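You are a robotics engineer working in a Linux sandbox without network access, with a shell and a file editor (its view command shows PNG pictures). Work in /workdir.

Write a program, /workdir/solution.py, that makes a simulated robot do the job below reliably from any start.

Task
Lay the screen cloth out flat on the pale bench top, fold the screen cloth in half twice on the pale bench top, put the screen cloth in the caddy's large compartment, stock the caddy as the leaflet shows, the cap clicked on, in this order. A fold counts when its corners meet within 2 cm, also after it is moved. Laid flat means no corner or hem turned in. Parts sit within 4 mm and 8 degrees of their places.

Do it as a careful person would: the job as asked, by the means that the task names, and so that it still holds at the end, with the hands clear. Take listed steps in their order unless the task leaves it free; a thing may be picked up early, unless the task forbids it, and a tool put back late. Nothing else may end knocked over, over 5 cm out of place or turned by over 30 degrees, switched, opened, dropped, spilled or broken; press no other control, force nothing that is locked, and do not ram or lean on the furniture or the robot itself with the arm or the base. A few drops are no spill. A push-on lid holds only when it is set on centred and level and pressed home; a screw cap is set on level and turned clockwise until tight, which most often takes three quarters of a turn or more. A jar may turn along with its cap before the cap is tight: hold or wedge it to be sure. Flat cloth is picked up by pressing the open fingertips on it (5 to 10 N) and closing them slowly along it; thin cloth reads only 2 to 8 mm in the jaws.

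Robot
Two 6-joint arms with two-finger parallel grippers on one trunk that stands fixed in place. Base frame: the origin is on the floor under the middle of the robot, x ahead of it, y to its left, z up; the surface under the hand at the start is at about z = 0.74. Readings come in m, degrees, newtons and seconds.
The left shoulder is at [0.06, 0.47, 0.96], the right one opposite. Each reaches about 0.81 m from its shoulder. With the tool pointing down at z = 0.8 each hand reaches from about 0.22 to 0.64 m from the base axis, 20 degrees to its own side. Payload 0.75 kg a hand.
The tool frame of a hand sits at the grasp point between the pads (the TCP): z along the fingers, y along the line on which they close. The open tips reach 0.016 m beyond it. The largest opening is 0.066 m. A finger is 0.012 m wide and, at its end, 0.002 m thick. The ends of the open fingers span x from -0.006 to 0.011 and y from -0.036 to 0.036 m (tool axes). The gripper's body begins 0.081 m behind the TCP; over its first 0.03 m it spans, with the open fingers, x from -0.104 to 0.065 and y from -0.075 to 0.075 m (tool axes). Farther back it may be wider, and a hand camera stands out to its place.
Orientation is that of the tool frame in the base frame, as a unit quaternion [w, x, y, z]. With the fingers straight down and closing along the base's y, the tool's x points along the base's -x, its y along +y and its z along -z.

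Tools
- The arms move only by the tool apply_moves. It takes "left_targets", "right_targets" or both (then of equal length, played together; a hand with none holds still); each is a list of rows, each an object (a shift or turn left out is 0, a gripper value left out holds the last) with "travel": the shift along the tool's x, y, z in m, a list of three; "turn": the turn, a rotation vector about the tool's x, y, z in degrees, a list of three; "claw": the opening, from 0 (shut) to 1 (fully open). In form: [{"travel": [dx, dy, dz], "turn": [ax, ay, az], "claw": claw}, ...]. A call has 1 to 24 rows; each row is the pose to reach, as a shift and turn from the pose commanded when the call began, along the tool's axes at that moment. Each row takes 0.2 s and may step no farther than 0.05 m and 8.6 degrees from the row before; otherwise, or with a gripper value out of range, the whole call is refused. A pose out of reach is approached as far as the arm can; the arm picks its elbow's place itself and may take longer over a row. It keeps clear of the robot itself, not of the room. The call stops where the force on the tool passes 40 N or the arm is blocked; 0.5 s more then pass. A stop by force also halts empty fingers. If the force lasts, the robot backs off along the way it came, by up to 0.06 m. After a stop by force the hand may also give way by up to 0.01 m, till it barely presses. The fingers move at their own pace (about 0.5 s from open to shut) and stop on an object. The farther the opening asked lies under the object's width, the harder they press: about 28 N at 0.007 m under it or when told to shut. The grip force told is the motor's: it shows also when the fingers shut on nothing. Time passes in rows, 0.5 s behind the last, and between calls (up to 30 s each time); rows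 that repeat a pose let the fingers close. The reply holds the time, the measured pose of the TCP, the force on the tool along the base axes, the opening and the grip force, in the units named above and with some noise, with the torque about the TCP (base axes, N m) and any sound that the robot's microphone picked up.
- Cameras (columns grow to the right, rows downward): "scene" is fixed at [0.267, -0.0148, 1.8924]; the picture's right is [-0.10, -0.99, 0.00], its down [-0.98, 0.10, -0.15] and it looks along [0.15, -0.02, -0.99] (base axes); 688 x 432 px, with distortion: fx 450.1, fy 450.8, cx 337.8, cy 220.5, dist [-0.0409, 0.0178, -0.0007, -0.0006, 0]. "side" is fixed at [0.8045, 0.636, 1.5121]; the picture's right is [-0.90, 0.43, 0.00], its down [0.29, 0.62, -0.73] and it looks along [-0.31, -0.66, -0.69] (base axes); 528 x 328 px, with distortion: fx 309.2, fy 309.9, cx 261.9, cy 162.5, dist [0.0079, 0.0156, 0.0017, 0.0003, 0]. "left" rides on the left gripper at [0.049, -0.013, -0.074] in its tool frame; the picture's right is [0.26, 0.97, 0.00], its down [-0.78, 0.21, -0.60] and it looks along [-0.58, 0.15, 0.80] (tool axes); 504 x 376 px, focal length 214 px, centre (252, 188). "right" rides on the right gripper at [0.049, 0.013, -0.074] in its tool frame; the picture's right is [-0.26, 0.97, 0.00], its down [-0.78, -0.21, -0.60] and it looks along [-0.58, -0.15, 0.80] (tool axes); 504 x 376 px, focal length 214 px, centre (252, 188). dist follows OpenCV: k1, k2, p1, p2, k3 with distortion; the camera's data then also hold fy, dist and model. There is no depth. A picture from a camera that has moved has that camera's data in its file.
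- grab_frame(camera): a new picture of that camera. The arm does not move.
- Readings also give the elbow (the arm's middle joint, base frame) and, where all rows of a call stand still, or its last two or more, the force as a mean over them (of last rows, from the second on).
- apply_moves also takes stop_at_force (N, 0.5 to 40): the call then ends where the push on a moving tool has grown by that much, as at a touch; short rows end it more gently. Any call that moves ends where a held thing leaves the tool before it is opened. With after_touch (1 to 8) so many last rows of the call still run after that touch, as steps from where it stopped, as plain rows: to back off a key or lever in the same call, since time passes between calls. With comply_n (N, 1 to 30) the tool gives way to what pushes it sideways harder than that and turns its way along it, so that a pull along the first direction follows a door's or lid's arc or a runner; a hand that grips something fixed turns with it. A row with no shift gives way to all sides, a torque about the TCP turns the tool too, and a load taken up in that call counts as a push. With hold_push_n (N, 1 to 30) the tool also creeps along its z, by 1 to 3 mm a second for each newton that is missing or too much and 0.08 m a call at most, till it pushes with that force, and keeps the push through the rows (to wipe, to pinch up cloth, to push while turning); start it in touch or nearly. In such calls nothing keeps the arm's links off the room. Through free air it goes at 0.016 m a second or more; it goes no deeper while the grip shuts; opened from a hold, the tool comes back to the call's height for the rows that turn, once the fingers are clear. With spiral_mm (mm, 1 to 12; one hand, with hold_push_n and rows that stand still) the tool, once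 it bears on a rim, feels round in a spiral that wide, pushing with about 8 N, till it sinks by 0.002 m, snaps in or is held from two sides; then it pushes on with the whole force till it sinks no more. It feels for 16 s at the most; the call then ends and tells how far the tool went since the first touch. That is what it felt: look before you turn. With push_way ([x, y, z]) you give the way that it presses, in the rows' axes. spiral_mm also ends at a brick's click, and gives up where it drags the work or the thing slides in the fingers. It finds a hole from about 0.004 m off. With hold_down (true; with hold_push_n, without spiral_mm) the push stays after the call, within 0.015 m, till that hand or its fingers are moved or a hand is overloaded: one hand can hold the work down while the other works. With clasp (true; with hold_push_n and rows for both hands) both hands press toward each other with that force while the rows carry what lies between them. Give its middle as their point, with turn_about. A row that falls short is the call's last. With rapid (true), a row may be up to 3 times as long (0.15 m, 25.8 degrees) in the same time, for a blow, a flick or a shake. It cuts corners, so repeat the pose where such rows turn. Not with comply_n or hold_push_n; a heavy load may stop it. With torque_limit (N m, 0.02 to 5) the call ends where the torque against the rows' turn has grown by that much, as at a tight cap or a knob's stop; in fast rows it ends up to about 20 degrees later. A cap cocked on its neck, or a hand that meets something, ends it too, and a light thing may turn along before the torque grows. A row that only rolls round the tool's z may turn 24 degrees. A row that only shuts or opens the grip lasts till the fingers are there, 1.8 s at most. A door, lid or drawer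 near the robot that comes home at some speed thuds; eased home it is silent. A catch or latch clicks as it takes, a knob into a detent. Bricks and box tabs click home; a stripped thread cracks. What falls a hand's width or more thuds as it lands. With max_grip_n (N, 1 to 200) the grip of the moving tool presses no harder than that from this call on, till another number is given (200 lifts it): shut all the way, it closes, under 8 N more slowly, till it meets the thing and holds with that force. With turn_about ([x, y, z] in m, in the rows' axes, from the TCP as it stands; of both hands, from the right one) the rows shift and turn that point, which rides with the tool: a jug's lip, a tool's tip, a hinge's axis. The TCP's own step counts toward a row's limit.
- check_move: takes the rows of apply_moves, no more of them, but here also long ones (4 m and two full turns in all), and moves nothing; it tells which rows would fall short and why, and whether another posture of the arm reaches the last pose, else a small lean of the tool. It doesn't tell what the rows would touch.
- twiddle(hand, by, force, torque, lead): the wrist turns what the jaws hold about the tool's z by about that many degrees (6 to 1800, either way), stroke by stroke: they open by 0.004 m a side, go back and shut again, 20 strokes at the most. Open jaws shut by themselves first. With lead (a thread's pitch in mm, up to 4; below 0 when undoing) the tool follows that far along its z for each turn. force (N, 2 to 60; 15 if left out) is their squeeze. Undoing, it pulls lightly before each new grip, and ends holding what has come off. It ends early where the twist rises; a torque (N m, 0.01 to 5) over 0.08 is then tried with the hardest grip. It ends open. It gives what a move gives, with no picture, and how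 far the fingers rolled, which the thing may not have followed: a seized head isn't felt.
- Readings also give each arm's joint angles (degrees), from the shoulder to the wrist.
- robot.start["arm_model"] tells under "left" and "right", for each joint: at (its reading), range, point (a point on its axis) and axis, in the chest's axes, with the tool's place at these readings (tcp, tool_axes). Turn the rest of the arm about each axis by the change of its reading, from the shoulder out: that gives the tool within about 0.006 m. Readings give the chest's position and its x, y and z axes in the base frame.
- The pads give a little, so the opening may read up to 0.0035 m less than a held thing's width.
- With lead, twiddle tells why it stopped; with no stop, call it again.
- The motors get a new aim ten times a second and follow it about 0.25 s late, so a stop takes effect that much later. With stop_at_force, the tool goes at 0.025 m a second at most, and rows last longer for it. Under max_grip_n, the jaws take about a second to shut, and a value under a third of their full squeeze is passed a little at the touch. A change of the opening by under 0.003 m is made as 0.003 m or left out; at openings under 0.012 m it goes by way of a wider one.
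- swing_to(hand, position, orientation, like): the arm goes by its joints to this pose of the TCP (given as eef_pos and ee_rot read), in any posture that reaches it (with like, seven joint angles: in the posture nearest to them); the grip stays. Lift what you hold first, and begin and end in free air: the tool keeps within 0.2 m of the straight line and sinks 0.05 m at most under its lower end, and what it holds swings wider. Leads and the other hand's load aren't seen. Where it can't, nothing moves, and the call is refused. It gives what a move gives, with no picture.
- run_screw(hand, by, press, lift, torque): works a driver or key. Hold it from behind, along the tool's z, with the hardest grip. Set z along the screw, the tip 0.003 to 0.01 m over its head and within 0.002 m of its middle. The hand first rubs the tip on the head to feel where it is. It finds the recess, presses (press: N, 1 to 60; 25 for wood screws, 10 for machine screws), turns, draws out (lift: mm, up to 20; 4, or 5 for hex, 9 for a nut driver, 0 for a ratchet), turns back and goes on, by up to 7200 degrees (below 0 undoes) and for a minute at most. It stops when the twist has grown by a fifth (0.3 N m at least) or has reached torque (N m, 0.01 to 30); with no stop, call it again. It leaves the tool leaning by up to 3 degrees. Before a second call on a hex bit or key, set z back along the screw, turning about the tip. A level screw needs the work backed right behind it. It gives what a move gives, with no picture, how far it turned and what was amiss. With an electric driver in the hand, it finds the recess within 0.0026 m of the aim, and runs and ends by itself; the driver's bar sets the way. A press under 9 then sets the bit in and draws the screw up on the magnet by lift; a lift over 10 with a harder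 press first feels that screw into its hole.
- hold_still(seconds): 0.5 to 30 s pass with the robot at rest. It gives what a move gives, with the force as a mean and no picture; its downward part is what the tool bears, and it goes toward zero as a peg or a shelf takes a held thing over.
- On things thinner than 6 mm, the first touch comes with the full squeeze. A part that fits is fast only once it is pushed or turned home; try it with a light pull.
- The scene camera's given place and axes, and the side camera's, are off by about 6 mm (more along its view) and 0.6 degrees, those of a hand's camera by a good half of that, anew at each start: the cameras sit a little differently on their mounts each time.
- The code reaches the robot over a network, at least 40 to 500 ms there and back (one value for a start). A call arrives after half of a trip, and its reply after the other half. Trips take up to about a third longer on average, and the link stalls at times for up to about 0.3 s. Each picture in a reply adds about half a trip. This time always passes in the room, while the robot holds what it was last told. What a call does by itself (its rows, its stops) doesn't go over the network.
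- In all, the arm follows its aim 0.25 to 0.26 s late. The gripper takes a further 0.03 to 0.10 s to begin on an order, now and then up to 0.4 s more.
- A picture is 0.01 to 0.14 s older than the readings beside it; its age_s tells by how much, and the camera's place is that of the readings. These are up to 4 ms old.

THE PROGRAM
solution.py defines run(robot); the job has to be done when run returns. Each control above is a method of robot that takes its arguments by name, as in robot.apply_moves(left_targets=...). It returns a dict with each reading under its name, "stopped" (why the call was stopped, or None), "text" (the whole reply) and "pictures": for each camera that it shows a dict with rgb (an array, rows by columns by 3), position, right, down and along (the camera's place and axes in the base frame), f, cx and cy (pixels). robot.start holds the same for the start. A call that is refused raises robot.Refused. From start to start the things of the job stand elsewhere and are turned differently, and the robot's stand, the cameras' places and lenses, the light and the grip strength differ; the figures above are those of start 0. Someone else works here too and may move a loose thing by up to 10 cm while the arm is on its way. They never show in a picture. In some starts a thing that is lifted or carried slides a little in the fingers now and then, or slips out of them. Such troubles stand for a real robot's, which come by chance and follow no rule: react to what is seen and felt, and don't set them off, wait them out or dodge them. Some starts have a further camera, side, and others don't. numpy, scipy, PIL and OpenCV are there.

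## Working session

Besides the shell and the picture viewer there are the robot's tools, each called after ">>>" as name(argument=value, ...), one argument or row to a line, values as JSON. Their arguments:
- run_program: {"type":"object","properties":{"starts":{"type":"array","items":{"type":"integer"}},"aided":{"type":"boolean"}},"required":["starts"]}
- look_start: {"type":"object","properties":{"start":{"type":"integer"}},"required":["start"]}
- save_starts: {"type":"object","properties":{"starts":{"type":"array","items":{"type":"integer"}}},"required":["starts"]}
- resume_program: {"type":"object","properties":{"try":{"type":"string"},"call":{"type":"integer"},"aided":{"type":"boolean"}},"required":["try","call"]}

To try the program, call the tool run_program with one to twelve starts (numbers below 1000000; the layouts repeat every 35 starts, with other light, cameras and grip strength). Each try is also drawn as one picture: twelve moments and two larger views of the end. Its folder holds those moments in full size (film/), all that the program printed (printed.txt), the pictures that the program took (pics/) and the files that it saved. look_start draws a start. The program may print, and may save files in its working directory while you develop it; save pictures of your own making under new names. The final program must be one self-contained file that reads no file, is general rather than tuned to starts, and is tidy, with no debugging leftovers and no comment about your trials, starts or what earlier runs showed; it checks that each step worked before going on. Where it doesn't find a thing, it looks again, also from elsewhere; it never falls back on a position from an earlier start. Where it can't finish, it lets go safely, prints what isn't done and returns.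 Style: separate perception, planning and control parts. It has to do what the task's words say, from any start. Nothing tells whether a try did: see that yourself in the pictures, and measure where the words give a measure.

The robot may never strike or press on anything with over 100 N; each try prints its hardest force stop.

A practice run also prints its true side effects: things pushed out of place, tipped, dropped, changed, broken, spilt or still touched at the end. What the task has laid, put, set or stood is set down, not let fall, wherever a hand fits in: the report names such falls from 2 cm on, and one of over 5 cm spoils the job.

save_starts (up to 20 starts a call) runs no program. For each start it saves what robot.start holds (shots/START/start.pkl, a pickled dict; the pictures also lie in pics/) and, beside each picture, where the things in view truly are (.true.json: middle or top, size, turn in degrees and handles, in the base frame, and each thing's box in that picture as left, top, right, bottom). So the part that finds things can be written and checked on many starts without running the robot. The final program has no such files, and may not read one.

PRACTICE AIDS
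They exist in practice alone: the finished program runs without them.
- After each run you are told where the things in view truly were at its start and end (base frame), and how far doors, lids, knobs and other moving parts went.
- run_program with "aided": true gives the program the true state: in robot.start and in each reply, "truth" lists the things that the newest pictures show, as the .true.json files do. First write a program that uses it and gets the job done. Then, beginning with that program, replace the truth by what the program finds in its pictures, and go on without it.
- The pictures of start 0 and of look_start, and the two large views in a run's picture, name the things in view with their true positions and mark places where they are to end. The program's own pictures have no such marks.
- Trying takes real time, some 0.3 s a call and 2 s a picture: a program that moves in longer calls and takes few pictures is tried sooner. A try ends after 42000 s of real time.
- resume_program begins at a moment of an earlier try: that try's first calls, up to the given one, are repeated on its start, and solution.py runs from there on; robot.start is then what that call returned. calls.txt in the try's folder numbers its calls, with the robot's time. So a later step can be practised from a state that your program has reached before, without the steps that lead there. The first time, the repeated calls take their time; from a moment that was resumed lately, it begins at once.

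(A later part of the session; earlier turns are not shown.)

```bash
cd /workdir; cat src/50_control.py src/60_setup.py src/70_run.py; cat dev/t12.py
```

```text
# ======================================================================================
# Control: soft arms that follow true poses
# ======================================================================================

ROW_TIME, ROWS_PER_CALL = 0.2, 24
ROW_SHIFT, ROW_TURN = 0.048, 8.2


def quaternion(axes):
    x, y, z, w = Rotation.from_matrix(axes).as_quat()
    return [float(w), float(x), float(y), float(z)]


def eased(count):
    """Shares of a way after each of count rows, with a soft start and stop."""
    t = np.arange(1, count + 1) / count
    return t - 0.6 * np.sin(2 * np.pi * t) / (2 * np.pi)


def rows_needed(start, goal, speed):
    turn = np.degrees(length(turn_vector(start.axes.T @ goal.axes)))
    return int(np.ceil(1.6 * max(length(goal.place - start.place) / (speed * ROW_TIME), turn / 7.0, 0.6)))


def straight(start, goal, speed=0.15, count=None):
    """Poses that take the fingertips along a straight line."""
    turn = turn_vector(start.axes.T @ goal.axes)
    return [Pose.with_tip(start.tip + t * (goal.tip - start.tip), start.axes @ turn_matrix(t * turn))
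            for t in eased(count or rows_needed(start, goal, speed))]


def around(side, start, goal, speed=0.2):
    """Poses that take the hand round its shoulder, never twisting the wrist past its stop."""
    def coordinates(pose):
        reach = pose.place - SHOULDER[side]
        axes = rot_z(-heading(reach)) @ pose.axes
        axis = np.cross(-UP, axes[:, 2])
        lean = unit(axis) * np.arctan2(length(axis), -axes[2, 2])
        twist = heading((turn_matrix(-lean) @ axes @ FINGERS_DOWN)[:, 0])
        return np.r_[heading(reach), length(reach[:2]), reach[2], twist, lean]

    def pose_at(c):
        return Pose(SHOULDER[side] + at_height(c[1] * direction(c[0]), c[2]),
                    rot_z(c[0]) @ turn_matrix(c[4:]) @ rot_z(c[3]) @ FINGERS_DOWN)

    first, change = coordinates(start), coordinates(goal) - coordinates(start)
    fine = [pose_at(first + t * change) for t in np.linspace(0, 1, 9)]
    count = int(np.ceil(sum(rows_needed(a, b, speed) - 0.5 for a, b in zip(fine, fine[1:]))))
    return [pose_at(first + t * change) for t in eased(count)]


class Arm:
    """One arm: its errors, where it was told to be, and where the motors say it is."""

    def __init__(self, side):
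        self.side, self.errors = side, ArmErrors(side)
        self.joints = self.command = self.aim = None
        self.way, self.trim = np.ones(6), np.zeros(6)
        self.width = self.opening = FULL_OPENING
        self.force, self.in_step, self.misses = np.zeros(3), False, 0

    def update(self, reply):
        w, x, y, z = reply[self.side + "_ee_rot"]
        read = Pose(np.array(reply[self.side + "_eef_pos"]), Rotation.from_quat([x, y, z, w]).as_matrix())
        self.joints, self.width = inverse(self.side, read), reply[self.side + "_gripper_width"]
        self.force = np.array(reply.get(self.side + "_mean force", reply[self.side + "_contact_force"]))

    @property
    def pose(self):
        return self.errors.true_pose(self.joints)

    @property
    def goal(self):
        return self.errors.true_pose(self.aim)

    def lag(self):
        """By how much each joint stays off its command, from weight and from friction."""
        shoulder, elbow, wrist = gravity_levers(self.aim)
        sag = np.array([0, 3.0 * shoulder, 1.6 * elbow, 0, 1.2 * wrist, 0])
        friction = np.array([0.13, 0.17 + 1.7 * shoulder, 0.45, 0.08, 0.2, 0.18])
        return sag - friction * self.way + self.trim

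    def command_for(self, pose):
        """Take aim at a true pose and give the pose to command for it."""
        aim = self.errors.motor_angles(pose)
        self.way = np.clip(self.way + (aim - self.aim) / 0.08, -1, 1)
        self.aim = aim
        return forward(self.side, aim - self.lag())

    def lost_command(self):
        """After a stop, the commanded pose is the measured one."""
        self.aim, self.way, self.in_step = self.joints.copy(), np.zeros(6), False
        self.command = forward(self.side, self.aim)


class Rig:
    """The robot: moves in true poses, and pictures with true camera poses."""

    def __init__(self, robot):
        self.robot, self.arms = robot, {side: Arm(side) for side in SIDES}
        self.scene_pose, self.reply, self.heard = None, None, ""
        self.take(robot.start)
        for arm in self.arms.values():
            arm.lost_command()

    def take(self, reply):
        self.reply, self.heard = reply, self.heard + str(reply.get("heard") or "")
        for arm in self.arms.values():
            arm.update(reply)
        return reply

    @property
    def errors(self):
        return {side: arm.errors for side, arm in self.arms.items()}

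    def swing(self, side, pose):
        """Go to a pose through free air; this also makes the commanded pose known exactly."""
        arm = self.arms[side]
        for short in (0.0, 0.01, 0.03):
            arm.trim, arm.in_step = np.zeros(6), True
            arm.command = arm.command_for(pose.shifted(short * unit(SHOULDER[side] - pose.place)))
            try:
                if self.take(self.robot.swing_to(hand=side, position=arm.command.place.tolist(),
                                                 orientation=quaternion(arm.command.axes)))["stopped"]:
                    arm.lost_command()
                return
            except self.robot.Refused:
                log('REFUSED swing', side, traceback.format_exc()[-300:])  #D
                arm.lost_command()
        raise Mishap(f"the {side} arm cannot get to its pose")

    def play(self, paths, openings=None, **options):
        """Follow a list of true poses with each hand named; openings gives widths, one or one a row."""
        openings = openings or {}
        count = max([len(path) for path in paths.values()] + [np.size(widths) for widths in openings.values()])
        padded = lambda items: list(items) + [items[-1]] * (count - len(items))
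        sides = [side for side in SIDES if side in paths or side in openings]
        commands = {side: [self.arms[side].command_for(pose) for pose in padded(paths[side])] if side in paths
                    else [self.arms[side].command] * count for side in sides}
        widths = {side: padded(np.atleast_1d(openings[side])) for side in openings}
        steps, last = [], {side: self.arms[side].command for side in sides}
        for i in range(count):
            pieces = max(self.pieces(last[side], commands[side][i]) for side in sides)
            for k in range(1, pieces + 1):
                steps.append({side: (self.between(last[side], commands[side][i], k / pieces),
                                     widths[side][i] if side in widths else None) for side in sides})
            last = {side: commands[side][i] for side in sides}
        size = int(np.ceil(len(steps) / np.ceil(len(steps) / ROWS_PER_CALL)))
        for first in range(0, len(steps), size):
            chunk = steps[first:first + size]
            rows = {side + "_targets": [self.row(self.arms[side], *step[side]) for step in chunk] for side in sides}
            reply = self.take(self.robot.apply_moves(**rows, **options))
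            for side in sides:
                self.arms[side].command, width = chunk[-1][side]
                if width is not None:
                    self.arms[side].opening = width
                if reply["stopped"]:
                    self.arms[side].lost_command()
            if reply["stopped"]:
                break
        return reply

    @staticmethod
    def pieces(start, goal):
        turn = np.degrees(length(turn_vector(start.axes.T @ goal.axes)))
        return int(max(length(goal.place - start.place) / ROW_SHIFT, turn / ROW_TURN)) + 1

    @staticmethod
    def between(start, goal, share):
        return Pose(start.place + share * (goal.place - start.place),
                    start.axes @ turn_matrix(share * turn_vector(start.axes.T @ goal.axes)))

    @staticmethod
    def row(arm, pose, width):
        row = {"travel": arm.command.local(pose.place).tolist(),
               "turn": np.degrees(turn_vector(arm.command.axes.T @ pose.axes)).tolist()}
        if width is not None:
            row["claw"] = float(np.clip(width / FULL_OPENING, 0, 1))
        return row

    def move(self, side, *poses, speed=0.15, opening=None, **options):
        """Go straight through the poses, one after the other."""
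        stations = [self.arms[side].goal, *poses]
        path = [pose for a, b in zip(stations, stations[1:]) for pose in straight(a, b, speed)]
        return self.play({side: path}, None if opening is None else {side: opening}, **options)

    def glide(self, goals, speed=0.15, openings=None, **options):
        """Take each hand named straight to its goal, all in the same time."""
        count = max(rows_needed(self.arms[side].goal, goal, speed) for side, goal in goals.items())
        return self.play({side: straight(self.arms[side].goal, goal, count=count) for side, goal in goals.items()},
                         openings, **options)

    def travel(self, goals, speed=0.25, openings=None):
        """Take each hand named round its shoulder to its goal, clear of the other arm."""
        paths = transit({side: arm.goal for side, arm in self.arms.items()}, goals, speed)
        if paths is None:
            for side in SIDES:
                self.play({side: around(side, self.arms[side].goal, stowed(side), speed)})
            paths = transit({side: arm.goal for side, arm in self.arms.items()}, goals, speed)
        if paths is None:
            raise Mishap("the arms are in each other's way")
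        return self.play(paths, openings)

    def resume(self, side):
        """After a stop or a move that fell short, make the commanded pose known again."""
        self.swing(side, self.arms[side].pose.shifted(UP * 0.01))

    def withdraw(self, side):
        """Draw the hand back along its fingers to a safe height."""
        arm = self.arms[side]
        if arm.pose.tip[2] < SAFE_Z - 0.018:
            self.move(side, drawn_back(arm.goal))
        if not arm.in_step or length(arm.pose.tip - arm.goal.tip) > 0.006:
            self.resume(side)
            if arm.pose.tip[2] < SAFE_Z - 0.018:
                self.move(side, drawn_back(arm.goal))

    def stow(self, *sides):
        for side in sides:
            self.withdraw(side)
        away = [side for side in sides if length(self.arms[side].goal.place - stowed(side).place) > 0.02]
        if away:
            self.travel({side: stowed(side) for side in away}, speed=0.3)

    def fetch(self, side, pose, opening):
        """Bring one empty hand to a pose in free air, with the other out of the way."""
        self.stow(*(other for other in SIDES if other != side))
        self.withdraw(side)
        self.travel({side: pose}, openings={side: opening})
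        self.withdraw(side)

    def settle(self, side, tolerance=0.001, tries=3):
        """In free air, trim the command until the hand is at its goal."""
        arm = self.arms[side]
        for _ in range(tries):
            if length(arm.pose.tip - arm.goal.tip) < tolerance:
                break
            error = arm.aim - arm.joints
            turned = (error * arm.way < 0) & (abs(error) > 0.1)
            arm.trim -= np.where(turned, 0.0, error * (abs(error) > 0.03))
            arm.way = np.where(turned, np.sign(error), arm.way)
            self.play({side: [arm.goal] * 2})

    def ease_down(self, side, pose):
        """Come down to a pose in free air by small steps, trimming the command after each."""
        arm = self.arms[side]
        for height in (0.007, 0.0035, 0.0):
            self.play({side: straight(arm.goal, pose.shifted(UP * height), speed=0.04) + [pose.shifted(UP * height)]})
            arm.trim -= np.clip(0.8 * (arm.aim - arm.joints), -0.4, 0.4)

    def grip(self, openings, rows=3, **options):
        """Take the fingers of each hand named to a width, evenly over some rows."""
        widths = {side: np.linspace(self.arms[side].width, width, rows + 1)[1:] for side, width in openings.items()}
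        return self.play({}, widths, **options)

    def look(self, camera, frames=1):
        pictures = [self.robot.grab_frame(camera=camera)["pictures"][camera] for _ in range(frames)]
        view = View({**pictures[-1], "rgb": np.mean([picture["rgb"] for picture in pictures], axis=0, dtype=np.float32)})
        if camera in SIDES:
            axes = view.pose.axes @ CAMERA_AXES[camera].T
            view.joints = inverse(camera, Pose(view.pose.place - axes @ CAMERA_PLACE[camera], axes))
            arm = self.arms[camera]
            view.pose, view.hidden = arm.errors.camera_pose(view.joints), finger_mask(view, arm.errors.camera_on_hand(), arm.width)
        elif self.scene_pose is not None:
            view.pose = self.scene_pose
        return view


# ======================================================================================
# The job: getting ready
# ======================================================================================

SURVEY_POSES = {        # azimuth, reach, height, lean, twist
    "left": [(58, 0.42, 0.97, 0, -20), (48, 0.54, 0.95, 0, 30), (45, 0.62, 0.94, 25, -30), (35, 0.48, 0.94, -10, -60),
             (20, 0.42, 0.94, 0, 60), (25, 0.32, 0.95, 10, 0), (60, 0.56, 0.94, 20, -70), (38, 0.46, 0.98, -15, 70)],
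    "right": [(50, 0.40, 0.97, 0, -20), (48, 0.54, 0.95, 0, 30), (45, 0.62, 0.94, 25, -30), (28, 0.52, 0.92, -10, -50),
              (10, 0.50, 0.92, 0, 60), (25, 0.32, 0.92, 10, 0), (30, 0.56, 0.90, 15, -70), (35, 0.44, 0.96, -15, 70)]}


def get_ready(rig):
    """Clear the scene camera's view and calibrate the cameras and arms on the bench top."""
    for side in SIDES:
        here = rig.arms[side].pose
        rig.swing(side, Pose(at_height(here.place, max(here.place[2], 1.0)), hand_axes(0)))
    rig.travel({side: stowed(side) for side in SIDES}, openings={side: FULL_OPENING for side in SIDES})
    scene, views = rig.look("scene", 3), {side: [] for side in SIDES}
    given = scene.pose
    for attempt in range(2):
        for side in SIDES:
            for azimuth, reach, z, lean, twist in SURVEY_POSES[side]:
                rig.travel({side: polar_pose(side, azimuth - 6 * attempt, reach - 0.04 * attempt, z, lean, twist)})
                views[side].append(rig.look(side))
            rig.travel({side: stowed(side)})
        scene.pose, errors = given, {side: ArmErrors(side) for side in SIDES}
        misfit = calibrate(scene, views, errors)
        if misfit < 6:
            rig.scene_pose = scene.pose
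            for side in SIDES:
                rig.arms[side].errors = errors[side]
            return scene
    raise Trouble("the cameras could not be calibrated on the bench top")


# ======================================================================================
# The job: from start to end
# ======================================================================================

def still_to_do(bench, done):
    """What is not done, in words."""
    return ([name for name, _, _ in CLOTH_STEPS if name not in done]
            + [f"put the {part.name} in its place" for part in STOCKING_ORDER if not bench or part not in bench.seated])


def wind_down(rig, bench):
    """Set down whatever is still held and take the hands away."""
    try:
        if bench:
            put_down_anyhow(rig, bench)
        rig.stow(*SIDES)
    except Trouble as trouble:
        print(f"The hands could not be taken away: {trouble}.")


def run(robot):
    rig, bench, done = Rig(robot), None, []
    rig = begin(robot)  #D
    try:
        bench = find_bench(rig, get_ready(rig))
        checkpoint(rig, 'ready')  #D
        for part in PARTS:
            search(rig, bench, part)
        put_cloth_away(rig, bench, done)
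        stock_caddy(rig, bench)
        look_at_cloth(rig, bench)
        if not lies_in_caddy(bench, leeway=0.003):
            done.pop()
    except Trouble as trouble:
        log('TROUBLE', traceback.format_exc())  #D
        print(f"Stopped: {trouble}.")
        wind_down(rig, bench)
    left = still_to_do(bench, done)
    log('END', left, 'real %.0f' % (time.time() - T0))  #D
    print(f"Not done: {'; '.join(left)}." if left else "The job is done.")
class Enough(Exception): pass
FILM+=['creased','both']; CAP_T=2300
ORDER=[None]
def f1(rig,bench):
    grips=needed(plan_first_fold(rig.errors,bench))[0]; key,tw=bar_between(grips); F=tc()
    r=np.argsort(F[:,:2]@direction(key[3])); f=lambda i:F[i,:2]@direction(key[3]+90); o=sorted(r[:2],key=f)+sorted(r[2:],key=f)   # Lb Lt Rb Rt
    ORDER[0]=[o[3],o[2],o[0],o[1]]; fold_once(rig,bench)
def mid_hook(bench): layers(bench,ORDER[0])
def q(k):
    def g(bench):
        if LAST[0] is not bench.cloth: layers(bench,ORDER[0])
        LAST[0]=bench.cloth; return OLD[k][2](bench)
    return g
OLD=list(CLOTH_STEPS); LAST=[None]
for k in (1,2,3): CLOTH_STEPS[k]=(OLD[k][0],f1 if k==1 else OLD[k][1],q(k))
_spread=spread_once
def spread_once(rig,*a):
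    if rig.reply['t']>CAP_T: raise Enough()
    return _spread(rig,*a)
_handle=handle
def handle(rig,*a):
    if rig.reply['t']>CAP_T+200: raise Enough()
    return _handle(rig,*a)
def run(robot):
    rig=begin(robot)
    try:
        bench=find_bench(rig,get_ready(rig)); checkpoint(rig,'ready')
        for part in PARTS: search(rig,bench,part)
        put_cloth_away(rig,bench,[])
        if rig.reply['t']<1300: log('AGAIN'); put_cloth_away(rig,bench,[])
        stock_caddy(rig,bench); log('ALL STOCKED')
    except Exception: log(traceback.format_exc())
    log('real',time.time()-T0)
```

```bash
cd /workdir/dev; python3 f2.py 067 2>&1 | cut -c1-260; echo; python3 f2.py 066 2>&1 | cut -c1-260
```

```text
38 407: P55 h55 12:44 12:42 12:39 12:39 14:47 L16:35 
       u [124 148 149 144] v [64 65 63 65] z [14 18 18 25] max 25  >  u [127 151 151 145] v [63 64 61 64] z [15 20 19 25] max 24  OK
38 1024: P42 h42 8:32 12:35 12:38 12:36 12:36 14:47 L16:32 
       u [136 142 156 142] v [67 40 57 56] z [6 1 16 24] max 28  >  u [142 144 155 141] v [66 39 57 56] z [4 1 18 25] max 29 
39 362: P84 h22 8:29 12:31 12:31 12:33 12:40 14:44 L16:0 L6:33 
       u [140 148 142 140] v [120 103 47 46] z [2 5 7 14] max 74  >  u [140 149 142 140] v [121 104 47 47] z [2 5 7 14] max 74 
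39 894: P66 h48 12:44 12:37 12:26 12:33 14:42 L16:44 
       u [137 158 159 134] v [70 55 55 56] z [3 1 2 25] max 34  >  u [141 160 160 136] v [68 55 55 55] z [3 1 3 25] max 34 
42 334: P33 h33 8:37 12:44 12:41 12:37 12:33 14:44 L16:37 
       u [135 152 146 146] v [66 64 59 62] z [8 5 6 8] max 17  >  u [142 154 149 149] v [63 61 56 59] z [5 3 5 7] max 13  OK
42 596: P33 h33 8:37 12:26 12:22 6:37 10:37 12:33 12:33 14:37 L16:37 
       u [115 147 154 163] v [47 20 22 21] z [4 1 2 7] max 55 
42 979: P30 h30 8:33 12:30 12:30 12:30 12:33 14:41 L16:26 
       u [123 135 120 118] v [79 69 147 142] z [1 1 1 3] max 79 
48 263: P65 h53 12:47 12:40 12:37 12:37 14:47 L16:34 
       u [138 146 150 140] v [74 72 65 76] z [2 2 8 8] max 16  >  u [139 146 149 139] v [72 69 63 73] z [2 2 8 8] max 15 
48 657: P43 h43 8:34 12:31 12:43 12:28 12:31 14:40 L16:31 
       u [150 161 131 125] v [84 80 53 62] z [4 9 15 11] max 40  >  u [150 161 131 125] v [83 79 52 61] z [4 9 15 11] max 40 
49 263: P42 h20 8:31 12:34 12:31 12:31 12:31 14:45 L16:34 
       u [143 155 155 148] v [75 71 63 63] z [1 5 13 18] max 21  >  u [148 159 157 150] v [75 72 63 63] z [1 6 13 18] max 21  OK
49 603: P81 h39 8:48 12:34 12:34 12:31 12:36 14:81 L16:34 
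       u [149 159 149 149] v [27 15 53 59] z [3 1 1 6] max 45 
52 187: P37 h34 8:34 12:31 12:37 12:34 12:34 14:41 L16:0 L6:61 
       u [133 137 170 155] v [58 53 40 46] z [1 3 9 7] max 43  >  u [133 137 170 154] v [59 53 40 46] z [1 3 9 7] max 43 
52 416: P37 h37 8:44 12:37 12:37 12:37 12:37 14:48 L16:41 
       u [132 149 151 147] v [79 77 67 70] z [9 8 4 7] max 23  >  u [136 152 153 149] v [72 70 61 65] z [8 8 4 8] max 21 
54 429: P38 h38 8:31 12:36 12:29 12:29 12:31 14:22 6:31 12:41 L16:0 L6:0 
54 649: P67 h34 8:36 12:31 12:31 12:31 12:31 14:41 L16:43 
       u [127 143 147 144] v [51 44 48 58] z [1 1 2 3] max 20  >  u [140 151 149 146] v [48 43 49 57] z [1 2 4 4] max 15 
57 600: P38 h35 8:35 12:43 12:38 12:38 12:41 14:41 L16:30 
       u [151 161 162 154] v [57 47 39 45] z [3 10 6 9] max 21  >  u [152 163 165 156] v [71 62 55 60] z [4 10 6 9] max 21 
57 912: P46 h27 8:35 12:38 12:65 12:65 12:84 14:84 L16:67 
       u [141 176 199 158] v [52 6 -10 49] z [1 1 10 4] max 85 

6 469: P35 h26 h22 
23 490: P55 h53 h40 h29 h33 h31 h37 h35 
       u [141 151 152 147] v [73 68 74 79] z [3 1 1 9] max 14  OK
25 285: P42 h38 h32 h29 h35 h32 h35 h32 
       u [136 139 172 148] v [72 69 63 71] z [1 1 3 6] max 37  OK
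26 483: P56 h53 h46 h43 h36 h40 h43 h40 
       u [138 150 144 142] v [68 66 58 69] z [1 3 22 22] max 24  OK
27 298: P56 h53 h46 h38 h38 h28 h32 h38 
       u [139 149 146 143] v [73 65 64 63] z [1 6 8 9] max 14  OK
28 323: P37 h37 h21 
31 448: P78 h31 h44 h34 h41 h41 h44 h0 
31 620: P44 h37 h20 
32 354: P49 h49 h46 h28 h24 h38 h38 h35 
       u [127 149 153 146] v [57 69 68 69] z [1 5 9 20] max 29  OK
34 515: P44 h42 h20 
34 533: P30 h30 h34 h36 h34 h39 h77 h31 
       u [147 217 134 140] v [123 -8 -65 21] z [10 1 12 25] max 188  OK
```

```bash
cd /workdir/dev; cat z.py zz.py; ls ../runs | sed 's/_start.*//' | uniq -c | tail -25; ls ../runs/067_start48 | grep -v pkl | head -80
```

```text
# z.py cols file... : c*.pkl -> zoomed top view round the cloth with true corners; jpg as is
from a23 import *
from PIL import Image
import os
def zoomed(f,half=float(os.environ.get("H",0.17))):
    cell=half/189
    b,V,d=loadc(f); m=b.cloth.middle; g=Grid(m-half,m+half,cell)
    im=np.clip(cv2.remap(V.rgb.astype(np.float32),g.pixels(V,BENCH_Z+0.005),None,cv2.INTER_CUBIC),0,255).astype(np.uint8)
    for k,c in enumerate(d['truth'].get('screen cloth',{}).get('own_corners',[])):
        p=tuple(int(v) for v in g.index(np.array(c))[::-1]); cv2.circle(im,p,3,(255,0,0),1); cv2.putText(im,str(k),(p[0]+4,p[1]-4+10*(k%2)),0,.4,(255,0,0),1)
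    return im
cols=int(sys.argv[1]); ims=[]
for pat in sys.argv[2:]:
    for f in sorted(glob.glob('/workdir/runs/'+pat)):
        im=zoomed(f) if f.endswith('.pkl') else np.array(Image.open(f).convert('RGB'))
        s=min(376/im.shape[0],504/im.shape[1]); im=cv2.resize(im,None,fx=s,fy=s,interpolation=cv2.INTER_AREA)
        cv2.putText(im,'/'.join(f.split('/')[-2:])[:-4],(3,12),0,.42,(0,0,255),1); ims.append(im)
rows=[]
for i in range(0,len(ims),cols):
    rows.append(np.hstack([np.pad(x,((0,378-x.shape[0]),(0,2),(0,0))) for x in ims[i:i+cols]]))
W=max(r.shape[1] for r in rows); os.makedirs('/workdir/view',exist_ok=True)
Image.fromarray(np.vstack([np.pad(r,((0,0),(0,W-r.shape[1]),(0,0))) for r in rows])).save('/workdir/view/a.png')
# zz.py cols RUN_startN first last [RUN_startN first last ...]: small top views with true corners and the next pinches
from a23 import *
from PIL import Image
import os
N=int(os.environ.get('N',250)); ims=[]; A=sys.argv[2:]
for run,a,z in zip(A[::3],A[1::3],A[2::3]):
    P={}; k=None
    for l in open('/workdir/runs/%s/log.txt'%run):
        if m:=re.search(r'\] f(\d+) area',l): k=int(m[1]); P[k]=[]
        elif 'pinched' in l and k is not None: P[k]+=[(np.array([float(x),float(y)])/1000,float(w)) for x,y,w in re.findall(r"\(\[([-\d.]+), ([-\d.]+)\], (-?\d+)",l)]
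    for k in range(int(a),int(z)+1):
        b,V,d=loadc(glob.glob('/workdir/runs/%s/c*_f%d.pkl'%(run,k))[0]); m=b.cloth.points.min(0)/2+b.cloth.points.max(0)/2; g=Grid(m-0.22,m+0.22,0.44/N)
        im=cv2.remap(V.rgb.astype(np.float32),g.pixels(V,BENCH_Z+0.005),None,cv2.INTER_CUBIC); im=np.clip(im+1.2*(im-cv2.GaussianBlur(im,(0,0),6)),0,255).astype(np.uint8)[:N,:N].copy()
        px=lambda c:tuple(int(v) for v in g.index(np.array(c))[::-1])
        for j,c in enumerate(d['truth'].get('screen cloth',{}).get('own_corners',[])):
            p=px(c); cv2.circle(im,p,2,(255,0,0),1); cv2.putText(im,str(j),(p[0]+4,p[1]-4+10*(j//2)),0,.4,(255,0,0),1)
        for c,w in P[k]: cv2.line(im,px(c-0.018*direction(w+90)),px(c+0.018*direction(w+90)),(0,0,255),2)
        cv2.putText(im,'%s:%d %.2f'%(run.split('start')[1],k,b.cloth.share),(3,12),0,.42,(0,0,255),1); ims.append(np.pad(im,((0,N+1-im.shape[0]),(0,N+1-im.shape[1]),(0,0))))
c=int(sys.argv[1]); ims+=[0*ims[0]]*(-len(ims)%c)
Image.fromarray(np.vstack([np.hstack(ims[i:i+c]) for i in range(0,len(ims),c)])).save('/workdir/view/a.png')
      1 043
      1 044
      1 045
      8 046
      1 047
      1 048
      1 049
      1 050
     12 051
      1 052
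      1 053
     12 054
     12 055
      1 056
      1 057
      1 058
      1 059
      1 060
      1 061
      1 062
      1 063
      1 064
      1 065
     12 066
     12 067
calls.txt
film
film.png
log.txt
pics
printed.txt
s055_held.jpg
s057_held.jpg
s059_held.jpg
s070_f0_top.jpg
s092_f1_top.jpg
s1001_f56_top.jpg
s1013_f57_top.jpg
s1025_f58_top.jpg
s1037_f59_top.jpg
s1047_f60_top.jpg
s1057_f61_top.jpg
s121_f2_top.jpg
s143_f3_top.jpg
s159_f4_top.jpg
s173_f5_top.jpg
s193_f6_top.jpg
s205_f7_top.jpg
s217_f8_top.jpg
s229_f9_top.jpg
s242_f10_top.jpg
s244_f11_top.jpg
s262_f12_top.jpg
s291_creased_s.jpg
s296_both_l.jpg
s306_f13_top.jpg
s317_f14_top.jpg
s320_f15_top.jpg
s336_f16_top.jpg
s361_f17_top.jpg
s384_f18_top.jpg
s404_f19_top.jpg
s416_f20_top.jpg
s428_f21_top.jpg
s441_f22_top.jpg
s454_f23_top.jpg
s466_f24_top.jpg
s478_f25_top.jpg
s497_f26_top.jpg
s509_f27_top.jpg
s521_f28_top.jpg
s533_f29_top.jpg
s545_f30_top.jpg
s557_f31_top.jpg
s569_f32_top.jpg
s589_f33_top.jpg
s602_f34_top.jpg
s614_f35_top.jpg
s626_f36_top.jpg
s636_f37_top.jpg
s638_f38_top.jpg
s656_f39_top.jpg
s689_creased_s.jpg
s694_both_l.jpg
s704_f40_top.jpg
s706_f41_top.jpg
s709_f42_top.jpg
s724_f43_top.jpg
s750_f44_top.jpg
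s771_f45_top.jpg
s795_f46_top.jpg
s816_f47_top.jpg
s836_f48_top.jpg
s858_f49_top.jpg
s881_f50_top.jpg
s903_f51_top.jpg
s926_f52_top.jpg
s948_f53_top.jpg
s971_f54_top.jpg
s989_f55_top.jpg
solution.py
```

```bash
cd /workdir/dev; for s in 39 42 48 49 52 57; do echo $s; ls ../runs/067_start$s | grep -B1 -A2 creased | tr '\n' ' '; echo; done; python3 - <<'E'
import glob,re
for s,n in ((39,362),(42,596),(42,979),(48,657),(49,603),(52,187)):
    fs=sorted(glob.glob('/workdir/runs/067_start%d/*'%s))
    k=lambda f:int(re.search(r'/[cs](\d+)_',f)[1]) if re.search(r'/[cs](\d+)_',f) else -1
    print(s,[f.split('/')[-1] for f in sorted(fs,key=k) if n-5<=k(f)<=n+75 and 'top' not in f])
E
```

```text
39
s361_f17_top.jpg s394_creased_s.jpg s402_both_l.jpg s411_f18_top.jpg -- s893_f50_top.jpg s922_creased_s.jpg s927_both_l.jpg s936_f51_top.jpg 
42
s094_f0_top.jpg s1011_creased_s.jpg s1016_both_l.jpg s1025_f60_top.jpg -- s333_f18_top.jpg s366_creased_s.jpg s371_both_l.jpg s380_f19_top.jpg -- s595_f35_top.jpg s635_creased_s.jpg s640_both_l.jpg s649_f36_top.jpg 
48
s262_f12_top.jpg s291_creased_s.jpg s296_both_l.jpg s306_f13_top.jpg -- s656_f39_top.jpg s689_creased_s.jpg s694_both_l.jpg s704_f40_top.jpg 
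49
s262_f9_top.jpg s295_creased_s.jpg s300_both_l.jpg s310_f10_top.jpg -- s602_f30_top.jpg s635_creased_s.jpg s640_both_l.jpg s650_f31_top.jpg 
52
s186_f5_top.jpg s219_creased_s.jpg s227_both_l.jpg s236_f6_top.jpg -- s415_f20_top.jpg s448_creased_s.jpg s453_both_l.jpg s463_f21_top.jpg 
57
s599_f35_top.jpg s632_creased_s.jpg s637_both_l.jpg s647_f36_top.jpg -- s911_f55_top.jpg s943_creased_s.jpg s948_both_l.jpg s957_f56_top.jpg 
39 ['c361_f17.pkl', 's394_creased_s.jpg', 's402_both_l.jpg', 'c411_f18.pkl', 'c413_f19.pkl', 'c416_f20.pkl', 'c431_f21.pkl']
42 ['c595_f35.pkl', 's635_creased_s.jpg', 's640_both_l.jpg', 'c649_f36.pkl', 'c651_f37.pkl', 'c654_f38.pkl', 'c669_f39.pkl']
42 ['c978_f59.pkl', 's1011_creased_s.jpg', 's1016_both_l.jpg', 'c1025_f60.pkl', 'c1027_f61.pkl', 'c1030_f62.pkl']
48 ['c656_f39.pkl', 's689_creased_s.jpg', 's694_both_l.jpg', 'c704_f40.pkl', 'c706_f41.pkl', 'c709_f42.pkl', 'c724_f43.pkl']
49 ['c602_f30.pkl', 's635_creased_s.jpg', 's640_both_l.jpg', 'c650_f31.pkl', 'c652_f32.pkl', 'c655_f33.pkl', 'c670_f34.pkl']
52 ['c186_f5.pkl', 's219_creased_s.jpg', 's227_both_l.jpg', 'c236_f6.pkl', 'c238_f7.pkl', 'c241_f8.pkl', 'c256_f9.pkl']
```

```bash
cd /workdir/dev; H=0.2 python3 z.py 4 067_start39/c361* 067_start39/s402_both* 067_start39/c411*  067_start39/s394_cre* 067_start42/c978* 067_start42/s1016_both* 067_start42/c1025* 067_start42/s1011_cre* 067_start49/c602* 067_start49/s640_both* 067_start49/c650* 067_start49/s635_cre*
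```

```text
(no output)
```

View /workdir/view/a.png

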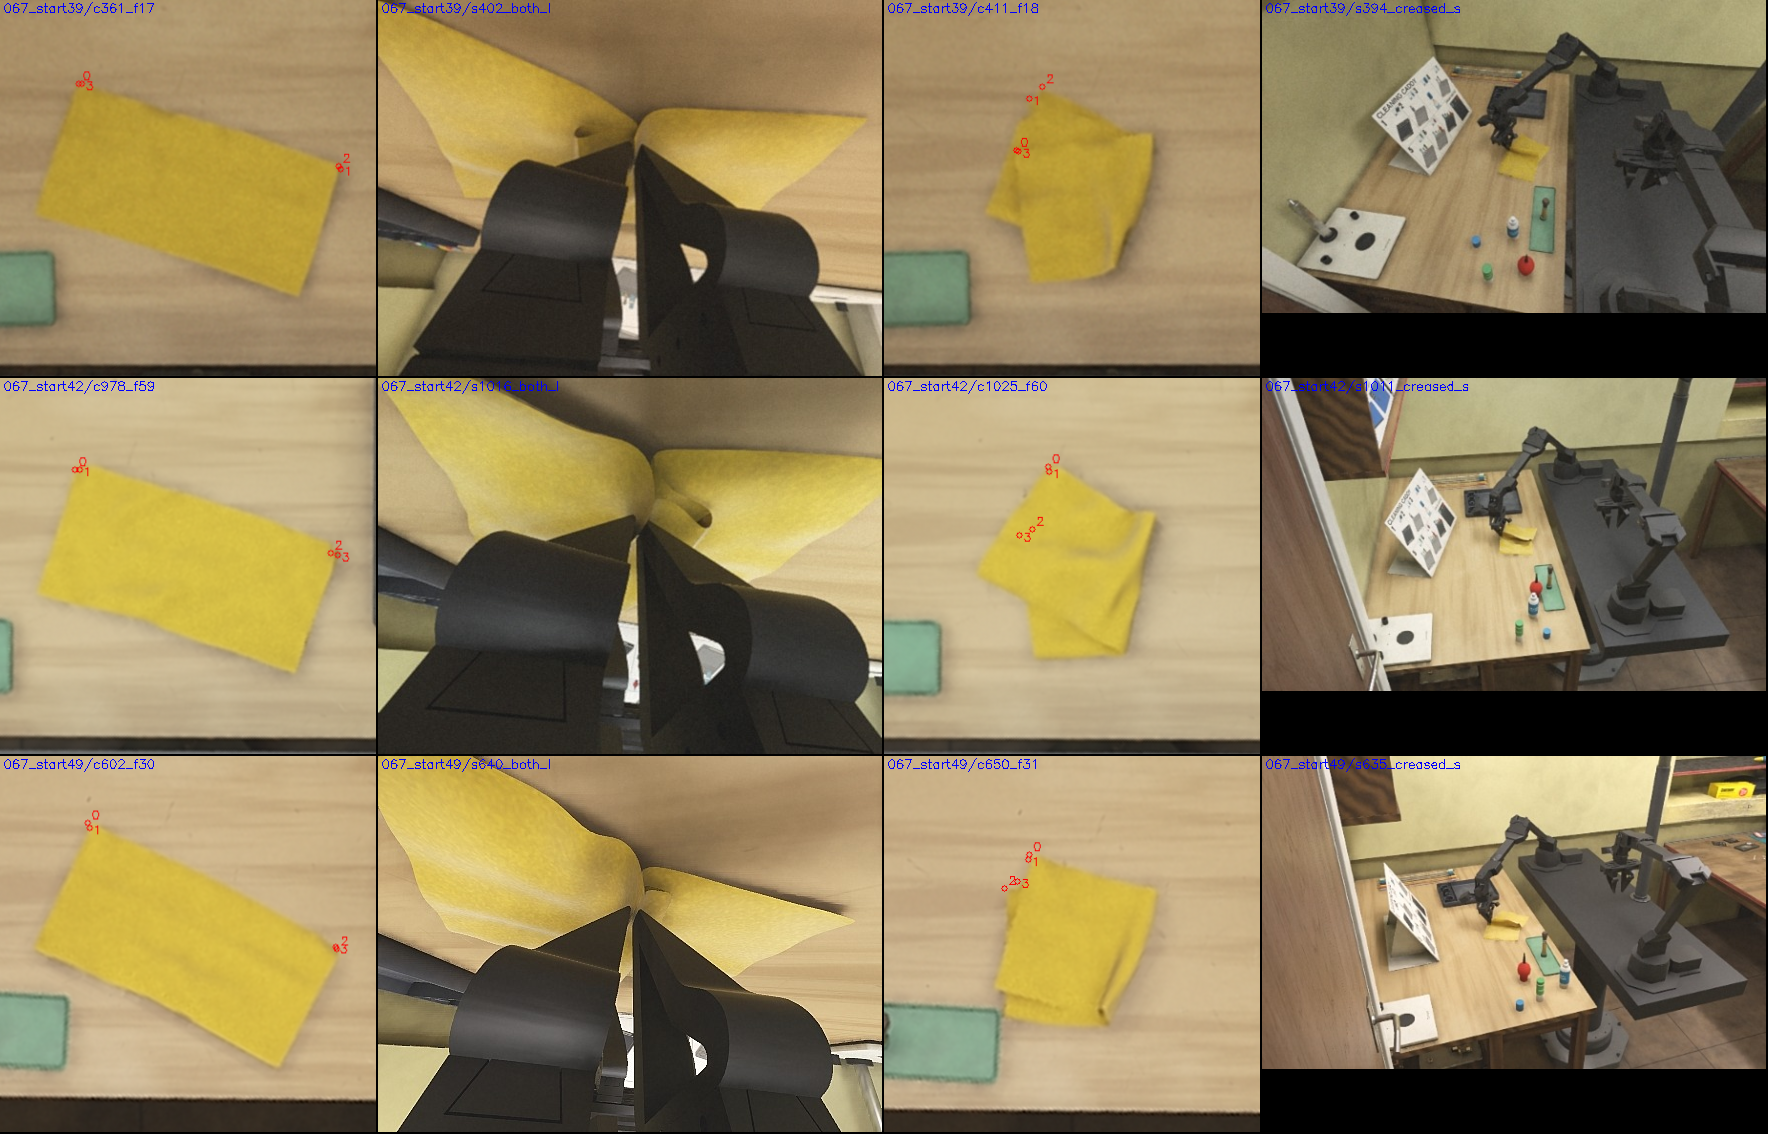

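```bash
cd /workdir/dev; ls -tr | tr '\n' ' '; echo; for r in $(ls ../runs | sed 's/_start.*//' | uniq); do d=$(ls -d ../runs/${r}_* | head -1); n=$(ls -d ../runs/${r}_* | wc -l); echo "$r n=$n $(basename $d) $(wc -l < $d/calls.txt) $(ls $d | grep -o '^s[0-9]*_[a-zA-Z]*' | sed 's/^s[0-9]*_//' | sort -u | tr '\n' ' ' | cut -c1-110)"; done
```

```text
kin.py util.py reg.py r12.txt reg12.pkl r0.txt reg0.pkl fit.py lag.py fing.py tcal.py f0.txt f12.txt e2.py show.py calviews.py views12.pkl views0.pkl views3.pkl prof.py e3.py e4.py e6.py e5.py e7.py e8.py e9.py e10.py e11.py e12.py e13.py e14.py e15.py e16.py e17.py e18.py e19.py x.py e20.py c1.py m1.py m2.py m3.py data.py m4.py build.py m5.py lg.sh kd.py a1.py a2.py eg.py a3.py a4.py a5.py a6.py t2.py a7.py a8.py a9.py a10.py a11.py t1.py a12.py a13.py show2.py e30.py a15.py a16.py a17.py lib_old.py a18.py a19.py a14.py t4.py a20.py e31.py a21.py e32.py e33.py e34.py t3.py sum4.py a22.py t5.py e40.py eh.py e41.py a24.py t6.py a25.py a26.py sum5.py z.py a27.py a28.py t7.py t8.py src_051 src_053 d9.py t9.py src_054 ed.py a29.py d10.py src_055 d11.py x1.py d_.py t11.py var.py r.sh src_065 a30.py a31.py a32.py a33.py a34.py a35.py t10.py f.sh a36.py src_066 a37.py a23.py zz.py e1.py dbg.py t12.py lib.py fake.py dry.py sum6.py f2.py a38.py a39.py 
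003 n=1 003_start0 12 
004 n=3 004_start0 141 
005 n=1 005_start0 67 
006 n=1 006_start0 73 down end hover lift look shut 
007 n=1 007_start0 73 adown aup hang kite start 
008 n=1 008_start0 100 bdown bup hang taut tri 
009 n=1 009_start0 126 cdown cup flat hang laid taut 
010 n=1 010_start0 105 a 
011 n=1 011_start0 126 cdown cup flat hang laid taut 
012 n=1 012_start0 126 cdown cup flat hang laid taut 
013 n=1 013_start0 126 
014 n=1 014_start0 150 d flat hang laid spread 
015 n=1 015_start0 170 f 
016 n=1 016_start0 170 f 
017 n=1 017_start0 183 half hang laid p quarter 
018 n=1 018_start0 208 end foldmid lc mid rc 
019 n=1 019_start0 196 end w 
020 n=1 020_start0 186 hang laid over quarter 
021 n=1 021_start0 183 half hang laid q 
022 n=1 022_start0 196 half hang laid over q 
023 n=1 023_start0 203 back exposed hang laid q 
024 n=1 024_start0 201 hang laid over q up 
025 n=1 025_start0 200 hang laid over q up 
026 n=1 026_start0 191 mid up 
027 n=1 027_start0 210 hang laid open over q 
028 n=1 028_start0 191 hang laid q 
029 n=1 029_start0 182 q 
030 n=8 030_start1 45 
031 n=8 031_start13 63 
032 n=4 032_start13 217 bottle held socket 
033 n=6 033_start13 278 bottle held socket 
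034 n=6 034_start18 234 bottle held seat socket 
035 n=4 035_start18 275 
036 n=8 036_start14 409 bottle clear held seat socket 
037 n=8 037_start0 272 f held 
038 n=1 038_start0 144 
041 n=8 041_start1 197 f held 
042 n=1 042_start14 267  f 
043 n=1 043_start14 260 Aa Ab Ac f 
044 n=1 044_start14 301 a b c f 
045 n=1 045_start14 303 f p 
046 n=8 046_start1 258 f held 
047 n=1 047_start10 391 f laid 
048 n=1 048_start10 408 a b h o 
049 n=1 049_start10 422 down end f free hang in laid re 
050 n=1 050_start10 414 f 
051 n=12 051_start0 1140 f held 
052 n=1 052_start7 362 down f stroke swept 
053 n=1 053_start19 227 f 
054 n=12 054_start1 382 f held 
055 n=12 055_start0 511 both bottle creased f held laid seat socket 
056 n=1 056_start20 289 f laid 
057 n=1 057_start20 254 g over shut up 
058 n=1 058_start20 252 eL eR f 
059 n=1 059_start20 249 both f laid 
060 n=1 060_start20 245 both f laid 
061 n=1 061_start20 251 both f laid 
062 n=1 062_start20 251 both f laid 
063 n=1 063_start20 265 both f hang laid 
064 n=1 064_start20 264 both f hang laid 
065 n=1 065_start20 265 both f hang laid 
066 n=12 066_start12 629 f held 
067 n=12 067_start36 1125 f held 
```

```bash
cd /workdir/dev; python3 - <<'E'
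import pickle
d=pickle.load(open('/workdir/runs/067_start42/c380_f19.pkl','rb'))
print(d['truth']['screen cloth'])
E
```

```text
{'name': 'screen cloth', 'centre': [0.367, -0.045, 0.744], 'corners': [[0.288, -0.116, 0.75], [0.433, -0.125, 0.752], [0.44, 0.026, 0.745], [0.293, 0.03, 0.743]], 'top_z': 0.757, 'own_corners': [[0.437, 0.02, 0.748], [0.441, 0.009, 0.748], [0.44, 0.026, 0.745], [0.434, 0.021, 0.746]], 'lies_open': 0.26, 'n': 380}
```

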